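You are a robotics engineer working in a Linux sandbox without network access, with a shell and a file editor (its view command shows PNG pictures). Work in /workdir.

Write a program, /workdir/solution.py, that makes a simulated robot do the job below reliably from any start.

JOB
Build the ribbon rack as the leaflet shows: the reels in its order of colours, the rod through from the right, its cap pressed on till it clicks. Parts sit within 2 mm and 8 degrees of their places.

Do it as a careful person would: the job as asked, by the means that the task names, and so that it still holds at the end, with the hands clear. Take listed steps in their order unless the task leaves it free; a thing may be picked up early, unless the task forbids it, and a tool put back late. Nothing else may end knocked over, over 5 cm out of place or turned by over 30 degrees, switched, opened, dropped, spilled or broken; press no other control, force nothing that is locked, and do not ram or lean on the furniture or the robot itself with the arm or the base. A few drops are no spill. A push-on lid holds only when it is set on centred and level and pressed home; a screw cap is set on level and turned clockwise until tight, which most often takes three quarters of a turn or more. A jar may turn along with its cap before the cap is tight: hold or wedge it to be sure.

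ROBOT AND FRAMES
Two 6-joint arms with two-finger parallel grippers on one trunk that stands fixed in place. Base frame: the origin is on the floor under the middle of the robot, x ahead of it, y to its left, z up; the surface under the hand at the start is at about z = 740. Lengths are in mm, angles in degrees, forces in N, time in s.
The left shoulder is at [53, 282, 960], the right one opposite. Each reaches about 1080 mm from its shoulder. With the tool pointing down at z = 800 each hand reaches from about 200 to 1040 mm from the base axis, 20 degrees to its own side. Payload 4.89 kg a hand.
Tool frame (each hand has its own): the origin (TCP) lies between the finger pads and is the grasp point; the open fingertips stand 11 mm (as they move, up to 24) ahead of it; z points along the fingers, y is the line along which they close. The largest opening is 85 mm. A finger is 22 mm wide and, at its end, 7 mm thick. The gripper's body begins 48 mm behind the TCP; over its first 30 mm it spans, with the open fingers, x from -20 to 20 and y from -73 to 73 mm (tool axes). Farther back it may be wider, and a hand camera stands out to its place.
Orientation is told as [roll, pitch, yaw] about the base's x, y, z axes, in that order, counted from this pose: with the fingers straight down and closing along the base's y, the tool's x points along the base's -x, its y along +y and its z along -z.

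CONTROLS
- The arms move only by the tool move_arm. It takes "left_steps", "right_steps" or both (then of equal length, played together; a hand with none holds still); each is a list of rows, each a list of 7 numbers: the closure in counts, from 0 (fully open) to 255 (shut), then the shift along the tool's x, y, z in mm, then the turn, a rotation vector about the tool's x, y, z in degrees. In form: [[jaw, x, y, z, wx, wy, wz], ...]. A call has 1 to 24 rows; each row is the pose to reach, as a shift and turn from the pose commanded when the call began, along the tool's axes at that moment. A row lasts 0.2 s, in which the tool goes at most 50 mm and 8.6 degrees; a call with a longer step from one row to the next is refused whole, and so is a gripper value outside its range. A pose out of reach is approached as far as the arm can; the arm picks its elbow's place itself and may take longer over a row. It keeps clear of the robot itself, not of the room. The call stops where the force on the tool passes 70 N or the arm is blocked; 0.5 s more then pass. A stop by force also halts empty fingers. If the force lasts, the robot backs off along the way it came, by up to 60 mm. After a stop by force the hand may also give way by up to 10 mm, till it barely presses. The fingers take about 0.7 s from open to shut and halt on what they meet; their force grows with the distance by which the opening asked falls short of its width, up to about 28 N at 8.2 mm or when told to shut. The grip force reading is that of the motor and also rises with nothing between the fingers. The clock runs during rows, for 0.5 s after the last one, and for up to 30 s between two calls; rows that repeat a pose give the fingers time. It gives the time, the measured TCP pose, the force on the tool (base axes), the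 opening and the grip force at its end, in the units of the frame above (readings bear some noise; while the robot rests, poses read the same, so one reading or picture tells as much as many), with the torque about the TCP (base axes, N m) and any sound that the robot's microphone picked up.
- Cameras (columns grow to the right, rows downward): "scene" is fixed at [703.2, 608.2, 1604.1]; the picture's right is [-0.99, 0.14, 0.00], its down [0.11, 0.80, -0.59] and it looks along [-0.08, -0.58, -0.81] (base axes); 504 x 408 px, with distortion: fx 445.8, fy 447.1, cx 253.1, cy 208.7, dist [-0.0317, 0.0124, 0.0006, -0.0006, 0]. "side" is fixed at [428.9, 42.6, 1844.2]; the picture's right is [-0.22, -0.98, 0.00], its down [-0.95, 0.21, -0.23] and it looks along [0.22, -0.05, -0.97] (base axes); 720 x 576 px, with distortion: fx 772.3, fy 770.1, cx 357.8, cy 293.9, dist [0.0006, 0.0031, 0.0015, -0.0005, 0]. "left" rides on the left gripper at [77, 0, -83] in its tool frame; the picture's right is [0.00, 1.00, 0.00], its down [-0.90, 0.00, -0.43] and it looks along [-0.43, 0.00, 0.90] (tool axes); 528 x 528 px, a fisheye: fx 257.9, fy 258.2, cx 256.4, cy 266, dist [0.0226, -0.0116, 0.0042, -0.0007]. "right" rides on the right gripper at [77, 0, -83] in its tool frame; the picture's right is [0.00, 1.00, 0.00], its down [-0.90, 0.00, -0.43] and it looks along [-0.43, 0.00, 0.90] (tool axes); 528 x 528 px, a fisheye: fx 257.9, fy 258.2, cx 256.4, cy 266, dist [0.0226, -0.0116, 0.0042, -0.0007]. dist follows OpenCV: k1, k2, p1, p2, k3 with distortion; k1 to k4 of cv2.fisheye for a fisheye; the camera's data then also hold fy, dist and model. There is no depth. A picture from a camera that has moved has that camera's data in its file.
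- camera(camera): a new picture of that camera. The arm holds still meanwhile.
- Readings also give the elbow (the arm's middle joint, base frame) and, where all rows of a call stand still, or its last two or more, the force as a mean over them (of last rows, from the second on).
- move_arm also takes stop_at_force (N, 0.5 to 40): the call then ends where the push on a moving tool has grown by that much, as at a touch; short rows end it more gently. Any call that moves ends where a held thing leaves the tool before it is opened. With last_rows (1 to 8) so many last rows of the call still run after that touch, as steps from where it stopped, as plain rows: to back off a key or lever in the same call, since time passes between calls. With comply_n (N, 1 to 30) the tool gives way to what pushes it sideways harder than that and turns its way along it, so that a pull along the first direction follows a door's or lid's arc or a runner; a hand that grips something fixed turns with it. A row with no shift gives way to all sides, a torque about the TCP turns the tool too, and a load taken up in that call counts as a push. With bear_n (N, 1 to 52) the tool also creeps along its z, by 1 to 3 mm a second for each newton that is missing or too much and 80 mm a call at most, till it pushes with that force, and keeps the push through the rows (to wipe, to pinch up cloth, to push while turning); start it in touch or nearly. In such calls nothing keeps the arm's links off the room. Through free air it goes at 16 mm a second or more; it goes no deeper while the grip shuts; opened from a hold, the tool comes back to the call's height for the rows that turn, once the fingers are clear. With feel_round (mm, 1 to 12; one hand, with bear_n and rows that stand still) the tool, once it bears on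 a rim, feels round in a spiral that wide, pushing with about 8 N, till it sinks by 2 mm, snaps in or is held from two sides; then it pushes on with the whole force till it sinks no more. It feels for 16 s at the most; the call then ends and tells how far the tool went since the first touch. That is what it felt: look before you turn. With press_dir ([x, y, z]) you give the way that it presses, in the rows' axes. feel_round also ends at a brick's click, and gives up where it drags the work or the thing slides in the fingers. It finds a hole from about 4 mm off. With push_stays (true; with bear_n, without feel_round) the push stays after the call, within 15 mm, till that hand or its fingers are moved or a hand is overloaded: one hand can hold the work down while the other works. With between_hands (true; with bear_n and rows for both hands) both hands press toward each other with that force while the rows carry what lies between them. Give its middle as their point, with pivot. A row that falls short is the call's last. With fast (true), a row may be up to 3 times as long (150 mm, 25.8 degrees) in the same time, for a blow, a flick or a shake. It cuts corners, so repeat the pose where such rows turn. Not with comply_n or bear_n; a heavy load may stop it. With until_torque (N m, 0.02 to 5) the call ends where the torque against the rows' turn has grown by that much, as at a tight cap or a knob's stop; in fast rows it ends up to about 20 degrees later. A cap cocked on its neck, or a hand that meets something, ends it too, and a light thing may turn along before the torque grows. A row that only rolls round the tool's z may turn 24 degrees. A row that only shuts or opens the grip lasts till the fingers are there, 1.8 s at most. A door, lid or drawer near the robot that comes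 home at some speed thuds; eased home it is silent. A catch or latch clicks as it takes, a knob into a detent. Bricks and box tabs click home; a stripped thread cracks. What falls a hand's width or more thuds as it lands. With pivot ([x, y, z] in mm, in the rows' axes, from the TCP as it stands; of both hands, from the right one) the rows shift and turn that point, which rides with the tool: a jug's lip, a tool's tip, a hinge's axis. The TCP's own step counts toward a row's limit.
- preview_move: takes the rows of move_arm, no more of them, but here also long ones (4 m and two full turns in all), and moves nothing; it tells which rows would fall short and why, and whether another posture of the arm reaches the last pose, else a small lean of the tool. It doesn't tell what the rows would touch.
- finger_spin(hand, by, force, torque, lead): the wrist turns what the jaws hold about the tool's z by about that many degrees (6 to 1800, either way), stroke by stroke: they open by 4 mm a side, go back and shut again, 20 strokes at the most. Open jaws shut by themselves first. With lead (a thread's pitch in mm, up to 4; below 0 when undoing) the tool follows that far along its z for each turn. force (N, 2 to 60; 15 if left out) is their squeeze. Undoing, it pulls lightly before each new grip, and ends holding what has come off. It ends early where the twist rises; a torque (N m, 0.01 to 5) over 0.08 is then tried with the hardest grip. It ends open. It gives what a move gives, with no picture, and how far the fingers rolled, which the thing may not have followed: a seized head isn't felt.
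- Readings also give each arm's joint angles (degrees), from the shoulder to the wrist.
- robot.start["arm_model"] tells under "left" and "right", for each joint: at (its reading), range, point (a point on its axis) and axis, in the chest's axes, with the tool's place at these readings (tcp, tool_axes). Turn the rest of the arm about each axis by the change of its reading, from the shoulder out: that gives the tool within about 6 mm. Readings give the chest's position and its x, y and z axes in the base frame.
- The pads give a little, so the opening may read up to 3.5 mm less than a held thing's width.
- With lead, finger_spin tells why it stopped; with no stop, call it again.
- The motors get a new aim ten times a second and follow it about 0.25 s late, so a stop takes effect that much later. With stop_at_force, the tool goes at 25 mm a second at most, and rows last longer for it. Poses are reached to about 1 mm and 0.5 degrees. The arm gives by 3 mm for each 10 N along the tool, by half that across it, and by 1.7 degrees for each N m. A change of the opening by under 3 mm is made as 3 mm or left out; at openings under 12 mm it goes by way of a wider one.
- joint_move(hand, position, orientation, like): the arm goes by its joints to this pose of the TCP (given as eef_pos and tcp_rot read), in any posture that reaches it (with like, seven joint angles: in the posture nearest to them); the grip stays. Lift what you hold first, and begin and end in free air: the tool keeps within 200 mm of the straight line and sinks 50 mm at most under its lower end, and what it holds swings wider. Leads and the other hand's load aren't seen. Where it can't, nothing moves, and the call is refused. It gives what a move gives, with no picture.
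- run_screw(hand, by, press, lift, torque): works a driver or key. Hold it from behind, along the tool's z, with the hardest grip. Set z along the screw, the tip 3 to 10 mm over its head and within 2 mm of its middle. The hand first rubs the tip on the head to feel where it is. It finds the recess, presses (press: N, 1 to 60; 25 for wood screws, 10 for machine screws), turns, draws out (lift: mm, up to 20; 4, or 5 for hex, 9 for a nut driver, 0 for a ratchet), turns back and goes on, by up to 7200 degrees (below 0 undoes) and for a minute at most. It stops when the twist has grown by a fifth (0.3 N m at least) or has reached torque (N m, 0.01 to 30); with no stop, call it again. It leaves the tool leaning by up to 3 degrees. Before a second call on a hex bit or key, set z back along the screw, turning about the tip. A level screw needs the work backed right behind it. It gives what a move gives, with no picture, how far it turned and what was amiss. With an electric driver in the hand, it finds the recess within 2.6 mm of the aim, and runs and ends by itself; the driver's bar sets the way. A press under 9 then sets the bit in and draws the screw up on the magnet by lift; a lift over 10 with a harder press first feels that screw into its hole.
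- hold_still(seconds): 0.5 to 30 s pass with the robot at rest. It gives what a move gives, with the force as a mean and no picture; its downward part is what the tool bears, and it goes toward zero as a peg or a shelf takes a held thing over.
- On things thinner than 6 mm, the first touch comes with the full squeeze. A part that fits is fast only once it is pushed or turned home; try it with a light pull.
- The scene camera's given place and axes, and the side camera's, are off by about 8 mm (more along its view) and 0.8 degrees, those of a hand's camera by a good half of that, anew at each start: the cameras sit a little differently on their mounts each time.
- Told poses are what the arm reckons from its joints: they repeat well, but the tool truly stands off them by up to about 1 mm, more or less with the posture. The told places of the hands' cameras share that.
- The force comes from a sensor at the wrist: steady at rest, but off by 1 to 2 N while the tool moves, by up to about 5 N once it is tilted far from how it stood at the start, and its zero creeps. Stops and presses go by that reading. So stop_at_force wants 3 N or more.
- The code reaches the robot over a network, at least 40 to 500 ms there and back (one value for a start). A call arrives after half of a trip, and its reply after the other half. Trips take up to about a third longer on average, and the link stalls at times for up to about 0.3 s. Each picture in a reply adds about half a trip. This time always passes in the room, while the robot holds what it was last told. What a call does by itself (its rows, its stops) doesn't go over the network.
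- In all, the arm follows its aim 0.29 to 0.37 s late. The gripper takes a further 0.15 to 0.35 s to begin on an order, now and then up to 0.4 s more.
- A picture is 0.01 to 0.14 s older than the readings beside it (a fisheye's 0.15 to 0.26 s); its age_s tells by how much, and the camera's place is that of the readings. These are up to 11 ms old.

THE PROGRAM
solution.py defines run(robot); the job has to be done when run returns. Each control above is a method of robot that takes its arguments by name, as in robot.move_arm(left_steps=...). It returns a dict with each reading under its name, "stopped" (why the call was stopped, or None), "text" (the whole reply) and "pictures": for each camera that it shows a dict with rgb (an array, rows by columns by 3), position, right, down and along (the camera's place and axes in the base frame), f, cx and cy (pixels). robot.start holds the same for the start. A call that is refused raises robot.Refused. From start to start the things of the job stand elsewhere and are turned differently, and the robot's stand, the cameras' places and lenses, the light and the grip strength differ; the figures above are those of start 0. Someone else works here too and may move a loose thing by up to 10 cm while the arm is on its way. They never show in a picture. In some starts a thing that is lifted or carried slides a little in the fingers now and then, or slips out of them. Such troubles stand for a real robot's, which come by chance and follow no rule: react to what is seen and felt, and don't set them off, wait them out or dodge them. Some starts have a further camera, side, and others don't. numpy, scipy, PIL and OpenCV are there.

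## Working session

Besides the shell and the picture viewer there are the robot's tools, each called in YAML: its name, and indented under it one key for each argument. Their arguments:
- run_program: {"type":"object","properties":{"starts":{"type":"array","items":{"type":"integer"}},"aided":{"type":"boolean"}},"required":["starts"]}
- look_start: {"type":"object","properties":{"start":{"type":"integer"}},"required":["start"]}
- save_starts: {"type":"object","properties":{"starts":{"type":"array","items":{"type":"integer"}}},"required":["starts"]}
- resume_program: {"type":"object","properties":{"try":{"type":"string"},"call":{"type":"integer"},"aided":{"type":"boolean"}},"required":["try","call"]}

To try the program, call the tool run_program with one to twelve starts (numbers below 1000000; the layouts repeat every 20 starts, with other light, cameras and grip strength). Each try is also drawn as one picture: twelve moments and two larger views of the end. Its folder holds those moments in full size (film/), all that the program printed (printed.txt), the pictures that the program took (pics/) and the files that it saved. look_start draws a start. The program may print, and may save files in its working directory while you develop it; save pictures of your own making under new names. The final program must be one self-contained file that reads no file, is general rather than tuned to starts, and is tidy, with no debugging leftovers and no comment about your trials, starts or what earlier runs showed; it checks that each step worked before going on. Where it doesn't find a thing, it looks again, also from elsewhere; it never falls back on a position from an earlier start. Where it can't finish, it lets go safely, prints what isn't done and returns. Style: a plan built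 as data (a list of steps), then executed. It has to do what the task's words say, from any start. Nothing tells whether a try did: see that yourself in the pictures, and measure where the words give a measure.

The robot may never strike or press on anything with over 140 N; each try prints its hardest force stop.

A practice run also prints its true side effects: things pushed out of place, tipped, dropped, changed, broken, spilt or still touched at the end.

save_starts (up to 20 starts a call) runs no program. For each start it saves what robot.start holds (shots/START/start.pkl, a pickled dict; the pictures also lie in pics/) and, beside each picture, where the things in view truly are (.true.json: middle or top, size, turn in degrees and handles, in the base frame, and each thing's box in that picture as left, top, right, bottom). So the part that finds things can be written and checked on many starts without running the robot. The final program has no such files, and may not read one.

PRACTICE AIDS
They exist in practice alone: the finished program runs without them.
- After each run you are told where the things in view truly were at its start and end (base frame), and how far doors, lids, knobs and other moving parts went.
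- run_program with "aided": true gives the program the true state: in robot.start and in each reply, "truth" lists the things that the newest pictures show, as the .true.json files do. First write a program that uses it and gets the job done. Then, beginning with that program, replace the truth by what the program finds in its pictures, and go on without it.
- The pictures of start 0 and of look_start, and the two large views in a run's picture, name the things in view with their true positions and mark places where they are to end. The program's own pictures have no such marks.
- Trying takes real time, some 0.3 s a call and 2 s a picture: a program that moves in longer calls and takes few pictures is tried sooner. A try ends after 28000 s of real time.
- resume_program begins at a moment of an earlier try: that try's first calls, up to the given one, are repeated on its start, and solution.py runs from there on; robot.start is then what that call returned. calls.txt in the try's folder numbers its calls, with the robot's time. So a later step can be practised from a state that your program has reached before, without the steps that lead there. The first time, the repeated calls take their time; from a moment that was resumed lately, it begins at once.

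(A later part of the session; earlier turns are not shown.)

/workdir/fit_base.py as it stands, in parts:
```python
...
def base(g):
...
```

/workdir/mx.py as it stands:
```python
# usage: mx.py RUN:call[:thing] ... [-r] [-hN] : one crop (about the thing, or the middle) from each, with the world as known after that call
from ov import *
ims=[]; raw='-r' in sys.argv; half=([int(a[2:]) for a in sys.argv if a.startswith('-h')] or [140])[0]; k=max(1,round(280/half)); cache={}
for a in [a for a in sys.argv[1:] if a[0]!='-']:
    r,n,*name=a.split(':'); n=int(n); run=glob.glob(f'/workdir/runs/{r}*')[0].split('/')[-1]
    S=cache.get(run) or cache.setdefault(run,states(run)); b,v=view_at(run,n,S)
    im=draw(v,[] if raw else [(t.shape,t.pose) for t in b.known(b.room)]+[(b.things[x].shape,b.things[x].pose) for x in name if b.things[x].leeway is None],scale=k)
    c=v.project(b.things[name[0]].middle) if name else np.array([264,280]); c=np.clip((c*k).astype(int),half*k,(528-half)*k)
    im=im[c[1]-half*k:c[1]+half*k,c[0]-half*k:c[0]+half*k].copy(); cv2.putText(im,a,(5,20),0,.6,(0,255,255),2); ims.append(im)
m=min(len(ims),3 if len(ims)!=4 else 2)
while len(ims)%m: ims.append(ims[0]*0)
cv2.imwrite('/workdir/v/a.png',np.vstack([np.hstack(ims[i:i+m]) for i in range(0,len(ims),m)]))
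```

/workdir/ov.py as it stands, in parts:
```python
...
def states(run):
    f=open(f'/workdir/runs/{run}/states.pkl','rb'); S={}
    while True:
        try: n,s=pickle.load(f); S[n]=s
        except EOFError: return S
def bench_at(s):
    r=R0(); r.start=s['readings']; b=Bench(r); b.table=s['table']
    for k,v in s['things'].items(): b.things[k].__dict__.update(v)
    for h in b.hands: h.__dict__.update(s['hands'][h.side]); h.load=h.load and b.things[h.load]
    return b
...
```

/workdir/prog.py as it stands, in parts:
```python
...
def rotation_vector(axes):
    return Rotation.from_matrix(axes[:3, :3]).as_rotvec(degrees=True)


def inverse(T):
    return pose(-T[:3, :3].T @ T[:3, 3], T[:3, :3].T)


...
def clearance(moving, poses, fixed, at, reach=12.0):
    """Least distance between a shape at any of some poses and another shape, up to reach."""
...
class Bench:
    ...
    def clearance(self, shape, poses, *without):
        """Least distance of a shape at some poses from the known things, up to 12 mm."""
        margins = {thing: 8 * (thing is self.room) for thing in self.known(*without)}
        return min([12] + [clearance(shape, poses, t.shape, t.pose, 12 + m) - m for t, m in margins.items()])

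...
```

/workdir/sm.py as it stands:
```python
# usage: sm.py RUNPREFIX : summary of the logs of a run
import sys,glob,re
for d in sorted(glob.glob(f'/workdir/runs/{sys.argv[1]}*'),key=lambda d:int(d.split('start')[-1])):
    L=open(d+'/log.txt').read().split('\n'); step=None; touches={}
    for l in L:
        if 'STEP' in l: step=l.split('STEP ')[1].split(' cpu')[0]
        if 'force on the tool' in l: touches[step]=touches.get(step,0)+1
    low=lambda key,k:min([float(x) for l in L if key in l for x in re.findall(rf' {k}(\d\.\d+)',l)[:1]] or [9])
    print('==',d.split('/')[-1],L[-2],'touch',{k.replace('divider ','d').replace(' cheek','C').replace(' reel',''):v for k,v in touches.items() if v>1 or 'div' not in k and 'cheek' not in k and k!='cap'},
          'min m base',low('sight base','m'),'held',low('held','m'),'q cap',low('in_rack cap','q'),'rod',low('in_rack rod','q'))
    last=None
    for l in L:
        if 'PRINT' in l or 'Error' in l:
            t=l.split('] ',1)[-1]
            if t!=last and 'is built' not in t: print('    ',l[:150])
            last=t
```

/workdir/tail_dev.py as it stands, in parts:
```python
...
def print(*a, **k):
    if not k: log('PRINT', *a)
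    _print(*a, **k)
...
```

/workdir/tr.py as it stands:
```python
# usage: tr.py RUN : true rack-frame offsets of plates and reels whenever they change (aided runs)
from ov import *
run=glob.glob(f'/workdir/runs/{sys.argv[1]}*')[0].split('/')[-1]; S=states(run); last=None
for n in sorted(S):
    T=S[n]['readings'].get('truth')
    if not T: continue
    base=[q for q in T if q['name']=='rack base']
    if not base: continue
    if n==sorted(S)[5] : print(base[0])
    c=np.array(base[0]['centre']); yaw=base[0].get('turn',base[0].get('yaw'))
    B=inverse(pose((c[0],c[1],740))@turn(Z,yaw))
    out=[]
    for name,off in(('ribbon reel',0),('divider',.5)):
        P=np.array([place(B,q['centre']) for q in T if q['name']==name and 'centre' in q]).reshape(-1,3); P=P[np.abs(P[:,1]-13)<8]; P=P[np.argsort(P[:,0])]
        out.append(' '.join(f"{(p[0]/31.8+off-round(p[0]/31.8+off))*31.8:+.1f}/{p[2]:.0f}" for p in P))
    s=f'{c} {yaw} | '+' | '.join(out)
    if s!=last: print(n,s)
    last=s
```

View /workdir/v/a.png

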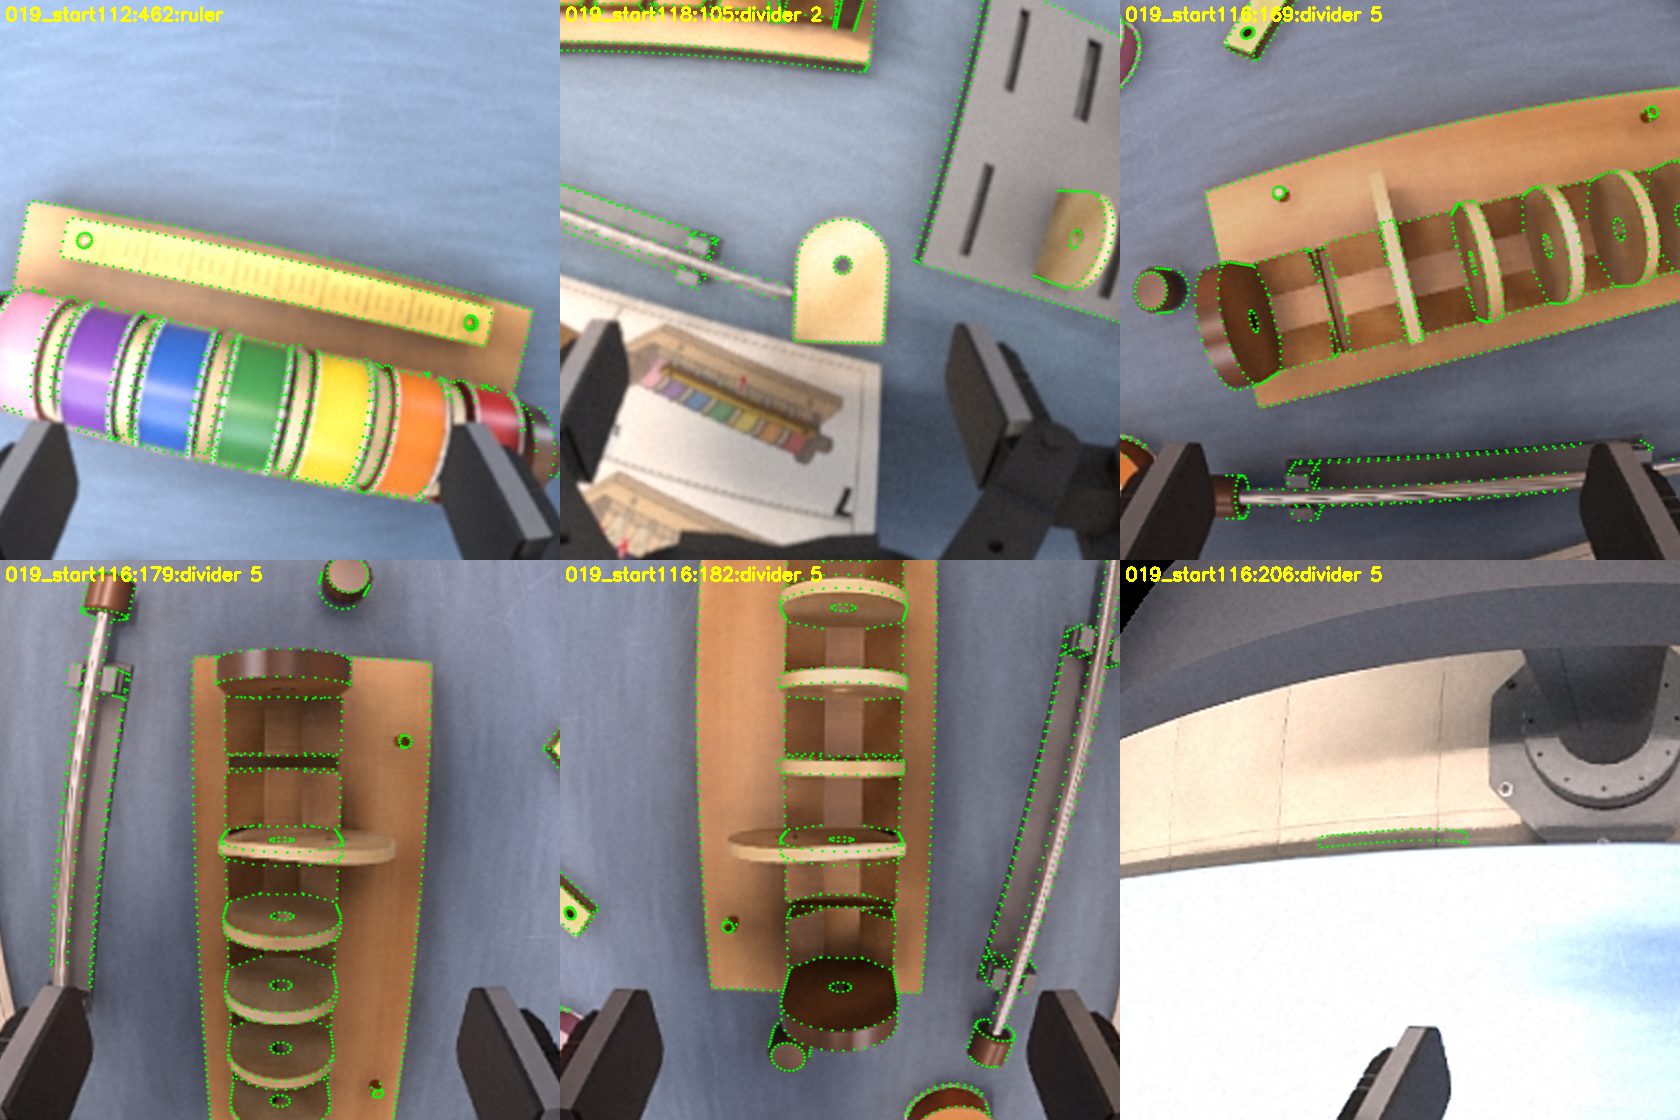

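```bash
cd /workdir && export OMP_NUM_THREADS=1 OPENBLAS_NUM_THREADS=1
awk '/STEP yellow reel/{f=1} /STEP green reel/{f=0} f' runs/019_start113/log.txt | cut -c1-200 | grep -v "sight base" | head -24; grep -E "in_rack (divider|right cheek|left cheek)" runs/019_start113/log.txt | cut -c1-120 | head -20; python3 tr.py 019_start113 | tail -22
```

```text
[284 657s] STEP yellow reel cpu 106
[284 657s]   grip yellow reel w54+18 right c5.7 t49/41 s0
[287 667s]   sight yellow reel m2.12 q0.89 n89 moved[1.  1.2 0.2] 0.0deg cpu0.2 err[0.5 0.7 0.5]
[289 670s]   sight yellow reel m2.11 q0.89 n59 moved[-0.4  0.1 -0.1] 0.1deg cpu0.2 err[0.1 0.8 0.4]
[290 673s]   fingers right 0 -> 53.6
[293 680s]   held yellow reel m1.28 q0.82 n54 moved[ 0.2 -0.1  0.3] 0.3deg cpu0.2 err[-0.1 -0.5  1.2] w 53.6
[295 684s]   ! stopped in row 7 (right hand): the force on the tool changed by as much as  [] ('right', array([694.5,  21.9, 847.6]), array([-0.6, -0.5,  1.5]))
[297 686s]   held yellow reel m1.31 q0.85 n56 moved[-0.   0.1  0. ] 0.5deg cpu0.1 err[ 0.4 -1.   1. ] w 53.6
[299 690s]   ! stopped in row 7 (right hand): the force on the tool changed by as much as  [] ('right', array([694.5,  22.4, 847.6]), array([-0.8, -0.3,  1.9]))
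[301 691s]   held yellow reel m1.35 q0.86 n57 moved[-0.  -0.  -0.1] 0.1deg cpu0.1 err[ 0.  -0.4  1. ] w 53.6
[303 695s]   ! stopped in row 7 (right hand): the force on the tool changed by as much as  [] ('right', array([695. ,  22.1, 847.6]), array([-0.9, -0.1,  1.6]))
[305 696s]   held yellow reel m1.31 q0.83 n55 moved[ 0.  -0.   0.1] 0.1deg cpu0.2 err[ 0.  -1.4  1.2] w 53.6
[307 700s]   ! stopped in row 7 (right hand): the force on the tool changed by as much as  [] ('right', array([694.5,  23. , 847.7]), array([-0.7, -0.6,  1.3]))
[309 702s]   held yellow reel m1.37 q0.86 n57 moved[ 0. -0. -0.] 0.1deg cpu0.1 err[ 0.1 -0.8  1. ] w 53.6
[311 706s]   ! stopped in row 7 (right hand): the force on the tool changed by as much as  [] ('right', array([694.7,  21.8, 847.6]), array([-0.9, -0.3,  1. ]))
[313 707s]   held yellow reel m1.30 q0.83 n55 moved[ 0.  -0.   0.2] 0.0deg cpu0.2 err[ 0.5 -1.2  1.2] w 53.6
[315 711s]   ! stopped in row 7 (right hand): the force on the tool changed by as much as  [] ('right', array([693.2,  22.2, 847.7]), array([-0.4, -0.3,  1.2]))
[317 713s]   held yellow reel m1.34 q0.86 n57 moved[-0.   0.  -0.2] 0.0deg cpu0.1 err[ 0.  -0.6  1.2] w 53.6
[319 717s]   ! stopped in row 7 (right hand): the force on the tool changed by as much as  [] ('right', array([695.2,  21.8, 847.6]), array([-0.8, -0.5,  1.6]))
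[321 718s]   held yellow reel m1.30 q0.83 n55 moved[ 0.  -0.1  0.1] 0.0deg cpu0.2 err[ 0.1 -1.1  1.2] w 53.6
[323 720s]   held yellow reel m1.34 q0.85 n56 moved[ 0.   0.  -0.1] 0.2deg cpu0.1 err[-0.1 -0.4  1.1] w 53.6
[325 724s]   ! stopped in row 7 (right hand): the force on the tool changed by as much as  [] ('right', array([693.9,  23.1, 847.7]), array([-1. , -0.5,  1.7]))
[327 726s]   held yellow reel m1.36 q0.86 n57 moved[ 0.  -0.   0.3] 0.1deg cpu0.2 err[-0.5 -0.8  1.4] w 53.6
[330 734s]   fingers right 60 -> 60.4
[63 158s]   in_rack left cheek 1 q0.94 n73 [ 0.4 -0.1  0.2]
[74 185s]   in_rack right cheek 1 q0.17 n12 [-1.1  0.  -0. ]
[76 191s]   in_rack right cheek 2 q0.19 n14 [-1.1  0.1 -0.1]
[76 191s]   in_rack right cheek 2 q0.19 n14 [-1.1  0.1 -0.1]
[119 287s]   in_rack right cheek 1 q0.93 n69 [ 0.2 -0.1  0.1]
[134 321s]   in_rack divider 1 1 q0.82 n49 [-0.2 -0.   0. ]
[146 345s]   in_rack divider 2 1 q0.85 n51 [-0.   0.1 -0. ]
[158 369s]   in_rack divider 3 1 q0.91 n53 [-0.2  0.   0. ]
[169 398s]   in_rack divider 4 1 q0.41 n14 [-2.   0.  -0.1]
[191 447s]   in_rack divider 4 1 q0.23 n17 [-0.2  0.   0. ]
[208 488s]   in_rack divider 4 1 q0.96 n54 [ 0.5  0.1 -0. ]
[222 521s]   in_rack divider 5 1 q0.92 n55 [-0.2 -0.1 -0. ]
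[240 554s]   in_rack divider 6 1 q0.84 n49 [ 1.5  0.1 -0.1]
[256 589s]   in_rack divider 6 1 q0.79 n46 [-0.4 -0.2 -0.1]
[429 954s]   in_rack left cheek 2 q0.82 n82 [-0.1 -0.2 -0.1]
[429 954s]   in_rack divider 1 2 q0.94 n77 [ 0.2 -0.   0. ]
[429 954s]   in_rack divider 2 2 q0.83 n64 [-0.4  0.1  0. ]
[433 962s]   in_rack divider 3 2 q0.94 n76 [-0.3  0.   0. ]
[433 962s]   in_rack divider 4 2 q0.92 n46 [0.1 0.  0. ]
[438 976s]   in_rack right cheek 2 q0.92 n92 [ 1.7  0.  -0. ]
406 [686.   1. 758.] -78.0 | +0.3/50 +1.0/50 +0.8/50 +0.7/50 -1.4/50 +2.5/49 -0.9/122 | +0.6/41 +0.4/41 +0.2/41 +0.1/41 +0.9/41 +1.8/41
407 [686.   1. 758.] -78.0 | +0.3/50 +1.0/50 +0.8/50 +0.7/50 -1.4/50 +2.5/49 -0.9/101 | +0.6/41 +0.4/41 +0.2/41 +0.1/41 +0.9/41 +1.8/41
408 [686.   1. 758.] -78.0 | +0.3/50 +1.0/50 +0.8/50 +0.7/50 -1.4/50 +2.5/49 -0.9/121 | +0.6/41 +0.4/41 +0.2/41 +0.1/41 +0.9/41 +1.8/41
410 [686.   1. 758.] -78.0 | +0.3/50 +1.0/50 +0.8/50 +0.7/50 -1.4/50 +2.5/49 -0.7/123 | +0.6/41 +0.4/41 +0.2/41 +0.1/41 +0.9/41 +1.8/41
412 [686.   1. 758.] -78.0 | +0.3/50 +1.0/50 +0.8/50 +0.7/50 -1.4/50 +2.5/49 +0.5/122 | +0.6/41 +0.4/41 +0.2/41 +0.1/41 +0.9/41 +1.8/41
414 [686.   1. 758.] -78.0 | +0.3/50 +1.0/50 +0.8/50 +0.7/50 -1.4/50 +2.5/49 +0.1/121 | +0.6/41 +0.4/41 +0.2/41 +0.1/41 +0.9/41 +1.8/41
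416 [686.   1. 758.] -78.0 | +0.3/50 +1.0/50 +0.8/50 +0.7/50 -1.4/50 +2.5/49 +0.5/122 | +0.6/41 +0.4/41 +0.2/41 +0.1/41 +0.9/41 +1.8/41
417 [686.   1. 758.] -78.0 | +0.3/50 +1.0/50 +0.8/50 +0.7/50 -1.4/50 +2.5/49 +4.2/50 | +0.6/41 +0.4/41 +0.2/41 +0.1/41 +0.9/41 +1.8/41
418 [686.   1. 758.] -78.0 | +0.3/50 +1.0/50 +0.8/50 +0.7/50 -1.4/50 +2.5/49 +3.2/49 | +0.6/41 +0.4/41 +0.2/41 +0.1/41 +0.9/41 +1.8/41
466 [686.   1. 758.] -78.0 | +0.3/50 +1.0/50 +0.8/50 +0.7/50 -1.4/50 +2.5/49 +2.2/49 | +0.6/41 +0.4/41 +0.2/41 +0.1/41 +0.9/41 -0.1/41
468 [686.   1. 758.] -78.0 | +0.3/50 +1.0/50 +0.8/50 -0.2/50 -2.4/49 -1.7/49 +2.2/49 | +0.6/41 +0.4/41 +0.2/41 -0.8/42 -1.1/42 -1.3/41
470 [686.   1. 758.] -78.0 | +0.3/50 +1.0/50 +0.8/50 -2.4/49 -2.6/49 -1.7/49 +2.2/49 | +0.6/41 +0.4/41 -0.6/41 -0.8/41 -1.1/41 -1.3/41
477 [686.   1. 758.] -78.0 | +0.3/50 +1.0/50 +0.8/50 -2.4/49 -2.6/49 -1.7/49 +2.2/49 | +0.6/41 +0.6/41 -0.6/41 -0.8/41 -1.1/41 -1.3/41
509 [686.   1. 758.] -78.0 | +0.3/50 +1.0/50 +0.8/50 -2.4/49 -2.6/49 -1.7/49 +1.2/49 | +0.6/41 +0.6/41 -0.6/41 -0.8/41 -1.1/41 -1.3/41
510 [686.   1. 758.] -78.0 | +0.3/50 +1.0/50 +0.8/50 -2.4/49 -2.6/49 -1.7/49 +2.2/49 | +0.6/41 +0.6/41 -0.6/41 -0.8/41 -0.1/41 -0.3/41
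526 [686.   1. 758.] -78.0 | +0.3/50 +1.0/50 +0.8/50 -2.4/49 -2.6/49 -1.7/49 +1.2/50 | +0.6/41 +0.6/41 -0.6/41 -0.8/41 -1.1/41 +0.9/41
529 [686.   1. 758.] -78.0 | +0.3/50 +1.0/50 +0.8/50 -2.4/49 -2.6/49 -1.7/49 +1.2/49 | +0.6/41 +0.6/41 +0.4/41 +0.1/41 +0.9/41 +0.9/41
548 [686.   1. 758.] -78.0 | +0.3/50 +1.0/50 +0.8/50 -2.4/49 -2.6/49 -1.7/49 +0.3/49 | +0.6/41 +0.6/41 +0.4/41 +0.1/41 +0.9/41 +0.9/41
567 [686.   1. 758.] -78.0 | +0.3/50 +1.0/50 +0.8/50 -2.4/49 -2.6/49 -1.7/49 +0.3/49 | +0.6/41 +0.4/41 +0.4/41 +0.1/41 +0.9/41 +0.9/41
569 [686.   1. 758.] -78.0 | +0.3/50 +1.0/50 +0.8/50 -2.4/49 -2.6/49 -1.7/49 +0.3/49 | +0.6/41 +0.6/41 +0.4/41 +0.1/41 +0.9/41 +0.9/41
621 [686.   1. 758.] -78.0 | +0.3/50 +1.0/50 +0.8/50 -2.4/49 -2.6/49 -1.7/49 +0.3/49 | +0.6/41 +0.4/41 +0.4/41 +0.1/41 +0.9/41 +0.9/41
624 [686.   1. 758.] -78.0 | +0.3/50 +1.0/50 +0.8/50 -2.4/49 -2.6/49 -1.7/49 +0.3/49 | +0.6/41 +0.6/41 +0.4/41 +0.1/41 +0.9/41 +0.9/41
```

```bash
cd /workdir && export OMP_NUM_THREADS=1 OPENBLAS_NUM_THREADS=1; cat > t_z.py <<'E'
from ov import *
np.set_printoptions(precision=2,suppress=True)
S=states('019_start113')
for n in (294,295,299,303,307,311,315,319,323,325,329):
    b=bench_at(S[n]); t=b.things['yellow reel']; r=inverse(b.base.pose)
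    print(n,(r@t.pose)[:3,3]-t.home[:3,3],(r@t.pose)[:3,0],(r@b.right.tool)[:3,3], b.clearance(t.shape,[t.pose],t), b.clearance(b.right.shape,[b.right.tool],t))
for k in ('divider 2','divider 3'): print(k,b.things[k].seat[:3,3]-b.things[k].home[:3,3],rotation_vector(b.things[k].seat))
E
python3 t_z.py; python3 mx.py "019_start113:297:yellow reel" "019_start113:323:yellow reel" -h200
```

```text
294 [-0.21 -0.43 72.01] [ 1. -0. -0.] [-20.45  12.38 127.85] 12 12
295 [ 0.54  0.23 51.53] [ 1. -0. -0.] [-19.69  13.03 107.35] 1.782082537364527 12
299 [ 0.01  0.27 51.5 ] [ 1. -0.  0.] [-20.15  13.07 107.44] 2.2225996920832944 12
303 [ 0.52  0.48 51.47] [ 1. -0.  0.] [-19.64  13.27 107.5 ] 1.6619005900781527 12
307 [-0.84  0.18 51.54] [ 1.    0.01 -0.  ] [-20.99  13.11 107.41] 1.6312400601190156 12
311 [ 0.66  0.24 51.49] [ 1. -0. -0.] [-19.51  13.05 107.42] 1.647068666938173 12
315 [-0.46 -1.13 51.72] [1. 0. 0.] [-20.68  11.69 107.51] 2.1612920855179745 12
319 [ 0.69  0.74 51.5 ] [ 1.    0.   -0.01] [-19.46  13.56 107.43] 1.6899163320809922 12
323 [-0.51 -0.94 71.89] [ 1. -0. -0.] [-20.73  11.88 127.84] 12 12
325 [-0.96 -0.16 51.55] [ 1.    0.   -0.01] [-21.15  12.68 107.44] 1.4659326506463266 12
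329 [0. 0. 0.] [ 1.  0. -0.] [-20.07  13.02  56.91] 0.11422219284906943 4.942206586026291
divider 2 [ 0.16  0.1  -0.04] [-0.03 -0.31  0.07]
divider 3 [-0.28 -0.    0.05] [-0.01  0.1  -0.12]
```

View /workdir/v/a.png

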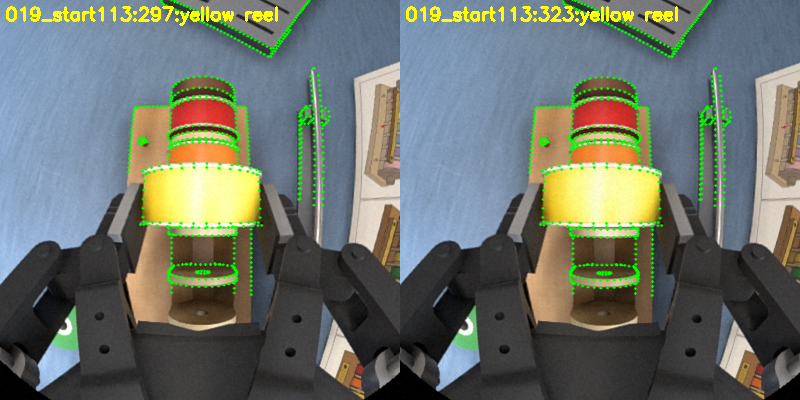

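```bash
cd /workdir && export OMP_NUM_THREADS=1 OPENBLAS_NUM_THREADS=1; awk '/STEP orange reel/{f=1} /STEP green reel/{f=0} f' runs/019_start113/log.txt | cut -c1-200 | grep "sight base" | head -16; python3 tr.py 019_start113 | awk '$1>270 && $1<340' | cut -c1-150 | sed -n '1,3p;10,14p;20,30p'; python3 mx.py "019_start113:297:yellow reel" -h110
```

```text
[279 646s]   sight base m1.08 q0.76 n214 moved[-0.2 -0.1  0.4] 0.0deg cpu0.3 err[-0.5 -1.4  0.1]
[284 657s]   sight base m1.12 q0.76 n278 moved[0.  0.2 0. ] 0.1deg cpu0.3 err[-0.5 -1.2  0.3]
[293 680s]   sight base m1.31 q0.88 n335 moved[-0.   0.1 -0.5] 0.1deg cpu0.3 err[-0.5 -1.2  0.1]
[297 686s]   sight base m1.30 q0.87 n322 moved[-0.   0.2 -0.6] 0.1deg cpu0.3 err[-0.5 -1.2  0. ]
[301 691s]   sight base m1.30 q0.86 n327 moved[ 0.1  0.3 -0.5] 0.1deg cpu0.3 err[-0.3 -1.  -0. ]
[305 696s]   sight base m1.29 q0.84 n326 moved[-0.1 -0.1 -0.4] 0.2deg cpu0.3 err[-0.4 -1.4  0.1]
[309 702s]   sight base m1.30 q0.86 n331 moved[ 0.   0.4 -0.5] 0.1deg cpu0.3 err[-0.4 -1.1  0. ]
[313 707s]   sight base m1.29 q0.86 n320 moved[-0.  -0.1 -0.6] 0.1deg cpu0.3 err[-0.4 -1.6  0. ]
[317 713s]   sight base m1.31 q0.88 n331 moved[-0.1  0.6 -0.6] 0.1deg cpu0.3 err[-0.4 -1.2  0. ]
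[321 718s]   sight base m1.32 q0.88 n328 moved[-0.   0.1 -0.2] 0.1deg cpu0.3 err[-0.4 -1.2  0.1]
[323 720s]   sight base m1.28 q0.85 n323 moved[-0.1  0.2 -0.4] 0.0deg cpu0.3 err[-0.5 -1.3  0.1]
[327 726s]   sight base m1.30 q0.87 n341 moved[-0.1  0.3 -0.7] 0.1deg cpu0.3 err[-0.5 -1.3  0. ]
[332 736s]   sight base m1.31 q0.82 n389 moved[ 0.2  0.3 -0.5] 0.0deg cpu0.3 err[-0.4 -1.1 -0.1]
277 [686.   1. 758.] -78.0 | +0.3/50 -12.4/118 | +0.6/41 +2.6/41 +0.2/41 +0.1/41 +0.9/41 +0.7/41
278 [686.   1. 758.] -78.0 | +0.3/50 +0.0/121 | +0.6/41 +2.6/41 +0.2/41 +0.1/41 +0.9/41 +0.7/41
280 [686.   1. 758.] -78.0 | +0.3/50 +1.0/121 | +0.6/41 +2.6/41 +0.2/41 +0.1/41 +0.9/41 +0.7/41
299 [686.   1. 758.] -78.0 | +0.3/50 +1.0/50 +0.8/101 | +0.6/41 +2.6/41 +0.2/41 +0.1/41 +0.9/41 -0.3/41
300 [686.   1. 758.] -78.0 | +0.3/50 +1.0/50 +0.8/121 | +0.6/41 +2.6/41 +0.2/41 +0.1/41 +0.9/41 -0.3/41
303 [686.   1. 758.] -78.0 | +0.3/50 +1.0/50 +1.0/100 | +0.6/41 +2.6/41 +0.2/41 +0.1/41 +0.9/41 -0.3/41
304 [686.   1. 758.] -78.0 | +0.3/50 +1.0/50 -0.2/121 | +0.6/41 +2.6/41 +0.2/41 +0.1/41 +0.9/41 -0.3/41
306 [686.   1. 758.] -78.0 | +0.3/50 +1.0/50 +0.8/121 | +0.6/41 +2.6/41 +0.2/41 +0.1/41 +0.9/41 -0.3/41
315 [686.   1. 758.] -78.0 | +0.3/50 +1.0/50 +0.6/101 | +0.6/41 +2.6/41 +0.2/41 +0.1/41 +0.9/41 -0.3/41
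316 [686.   1. 758.] -78.0 | +0.3/50 +1.0/50 +0.6/121 | +0.6/41 +2.6/41 +0.2/41 +0.1/41 +0.9/41 -0.3/41
318 [686.   1. 758.] -78.0 | +0.3/50 +1.0/50 +2.0/121 | +0.6/41 +2.6/41 +0.2/41 +0.1/41 +0.9/41 -0.3/41
319 [686.   1. 758.] -78.0 | +0.3/50 +1.0/50 +1.0/100 | +0.6/41 +1.6/41 +0.2/41 +0.1/41 +0.9/41 -0.3/41
320 [686.   1. 758.] -78.0 | +0.3/50 +1.0/50 +1.0/121 | +0.6/41 +1.6/41 +0.2/41 +0.1/41 +0.9/41 -0.3/41
322 [686.   1. 758.] -78.0 | +0.3/50 +1.0/50 +0.6/121 | +0.6/41 +1.6/41 +0.2/41 +0.1/41 +0.9/41 -0.3/41
325 [686.   1. 758.] -78.0 | +0.3/50 +1.0/50 -0.4/100 | +0.6/41 +1.6/41 +0.2/41 +0.1/41 +0.9/41 -0.3/41
326 [686.   1. 758.] -78.0 | +0.3/50 +1.0/50 -0.2/121 | +0.6/41 +0.4/41 +0.2/41 +0.1/41 +0.9/41 -0.3/41
328 [686.   1. 758.] -78.0 | +0.3/50 +1.0/50 +1.5/121 | +0.6/41 +0.4/41 +0.2/41 +0.1/41 +0.9/41 -0.3/41
329 [686.   1. 758.] -78.0 | +0.3/50 +1.0/50 +0.8/50 | +0.6/41 +0.4/41 +0.2/41 +0.1/41 +0.9/41 -0.3/41
```

View /workdir/v/a.png

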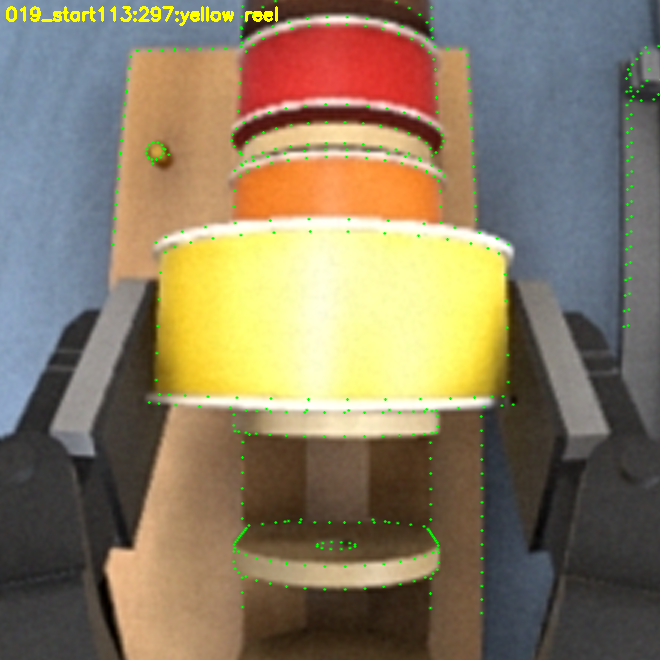

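```bash
cd /workdir && export OMP_NUM_THREADS=1 OPENBLAS_NUM_THREADS=1; cat tr.py; python3 tr.py 019_start113 | awk '$1>130 && $1<280' | cut -c1-150 | awk -F'|' '{split($3,a," "); if (a[2]!=l) print; l=a[2]}' | head -20; grep -n "STEP" runs/019_start113/log.txt | sed -n '5,20p' | cut -c1-50 | tr '\n' ' '; python3 sm.py 016 | grep == | cut -c1-140;  python3 sm.py 018 | grep == | cut -c1-140
```

```text
# usage: tr.py RUN : true rack-frame offsets of plates and reels whenever they change (aided runs)
from ov import *
run=glob.glob(f'/workdir/runs/{sys.argv[1]}*')[0].split('/')[-1]; S=states(run); last=None
for n in sorted(S):
    T=S[n]['readings'].get('truth')
    if not T: continue
    base=[q for q in T if q['name']=='rack base']
    if not base: continue
    if n==sorted(S)[5] : print(base[0])
    c=np.array(base[0]['centre']); yaw=base[0].get('turn',base[0].get('yaw'))
    B=inverse(pose((c[0],c[1],740))@turn(Z,yaw))
    out=[]
    for name,off in(('ribbon reel',0),('divider',.5)):
        P=np.array([place(B,q['centre']) for q in T if q['name']==name and 'centre' in q]).reshape(-1,3); P=P[np.abs(P[:,1]-13)<8]; P=P[np.argsort(P[:,0])]
        out.append(' '.join(f"{(p[0]/31.8+off-round(p[0]/31.8+off))*31.8:+.1f}/{p[2]:.0f}" for p in P))
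    s=f'{c} {yaw} | '+' | '.join(out)
    if s!=last: print(n,s)
    last=s
140 [686.   1. 758.] -78.0 |  | +0.6/41 +1.6/86
142 [686.   1. 758.] -78.0 |  | +0.6/41 +0.4/85
143 [686.   1. 758.] -78.0 |  | +0.6/41 +0.6/42
144 [686.   1. 758.] -78.0 |  | +0.6/41 +0.6/41
165 [686.   1. 758.] -78.0 |  | +0.6/41 +2.6/41 +0.4/41
39:[76 191s] STEP right cheek cpu 61 74:[119 287s] STEP divider 1 cpu 68 84:[134 321s] STEP divider 2 cpu 70 94:[146 345s] STEP divider 3 cpu 72 104:[158 369s] STEP divider 4 cpu 75 114:[169 398s] STEP divider 4 cpu 78 133:[191 447s] STEP divider 4 cpu 85 145:[208 488s] STEP divider 5 cpu 88 155:[222 521s] STEP divider 6 cpu 91 179:[256 589s] STEP red reel cpu 97 189:[270 623s] STEP orange reel cpu 101 199:[284 657s] STEP yellow reel cpu 106 235:[332 736s] STEP green reel cpu 116 245:[346 773s] STEP blue reel cpu 121 255:[358 810s] STEP blue reel cpu 125 258:[362 818s] STEP purple reel cpu 126 == 016_start90 [421 950s] END cpu 93 rss 274 touch {'purple': 1, 'pink': 1} min m base 0.9 held 1.03 q cap 0.6 rod 0.83
== 016_start91 [421 990s] END cpu 96 rss 272 touch {'purple': 1} min m base 0.75 held 1.09 q cap 0.78 rod 0.72
== 016_start93 [446 1003s] END cpu 106 rss 379 touch {'leftC': 2} min m base 0.86 held 1.12 q cap 0.76 rod 0.87
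== 016_start94 [386 873s] END cpu 92 rss 261 touch {'purple': 1} min m base 0.97 held 1.03 q cap 0.8 rod 0.83
== 016_start95 [488 1094s] END cpu 106 rss 270 touch {'d6': 2, 'green': 1, 'blue': 1, 'purple': 1, 'cap': 2} min m base 0.91 held 0.62 q cap
== 016_start97 [408 955s] END cpu 94 rss 266 touch {'d6': 4} min m base 0.79 held 1.13 q cap 0.72 rod 0.75
== 016_start98 [419 938s] END cpu 97 rss 272 touch {'d3': 2, 'd6': 3, 'cap': 2} min m base 0.73 held 1.12 q cap 0.82 rod 0.72
== 016_start99 [542 1186s] END cpu 131 rss 275 touch {} min m base 0.54 held 1.14 q cap 9 rod 0.86
== 016_start103 [390 845s] END cpu 91 rss 274 touch {'purple': 1, 'cap': 2} min m base 1.07 held 1.24 q cap 0.67 rod 0.81
== 018_start104 [431 959s] END cpu 112 rss 272 touch {'purple': 1} min m base 0.96 held 1.16 q cap 0.76 rod 0.79
== 018_start105 [94 228s] END cpu 60 rss 273 touch {} min m base 1.86 held 1.78 q cap 9 rod 9
== 018_start106 [443 1036s] END cpu 137 rss 270 touch {} min m base 0.95 held 1.19 q cap 0.0 rod 0.87
== 018_start107 [427 1236s] END cpu 740 rss 268 touch {'cap': 2} min m base 0.67 held 1.03 q cap 0.2 rod 0.82
== 018_start108 [480 1066s] END cpu 131 rss 267 touch {'d1': 2, 'd3': 3} min m base 0.6 held 1.13 q cap 0.0 rod 0.85
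== 018_start109 [384 955s] END cpu 110 rss 271 touch {} min m base 0.75 held 1.04 q cap 0.59 rod 0.71
== 018_start110 [343 990s] END cpu 890 rss 272 touch {'d4': 2, 'pink': 1} min m base 1.03 held 1.2 q cap 0.25 rod 0.86
== 018_start111 [184 491s] END cpu 170 rss 267 touch {} min m base 1.12 held 1.3 q cap 9 rod 9
```

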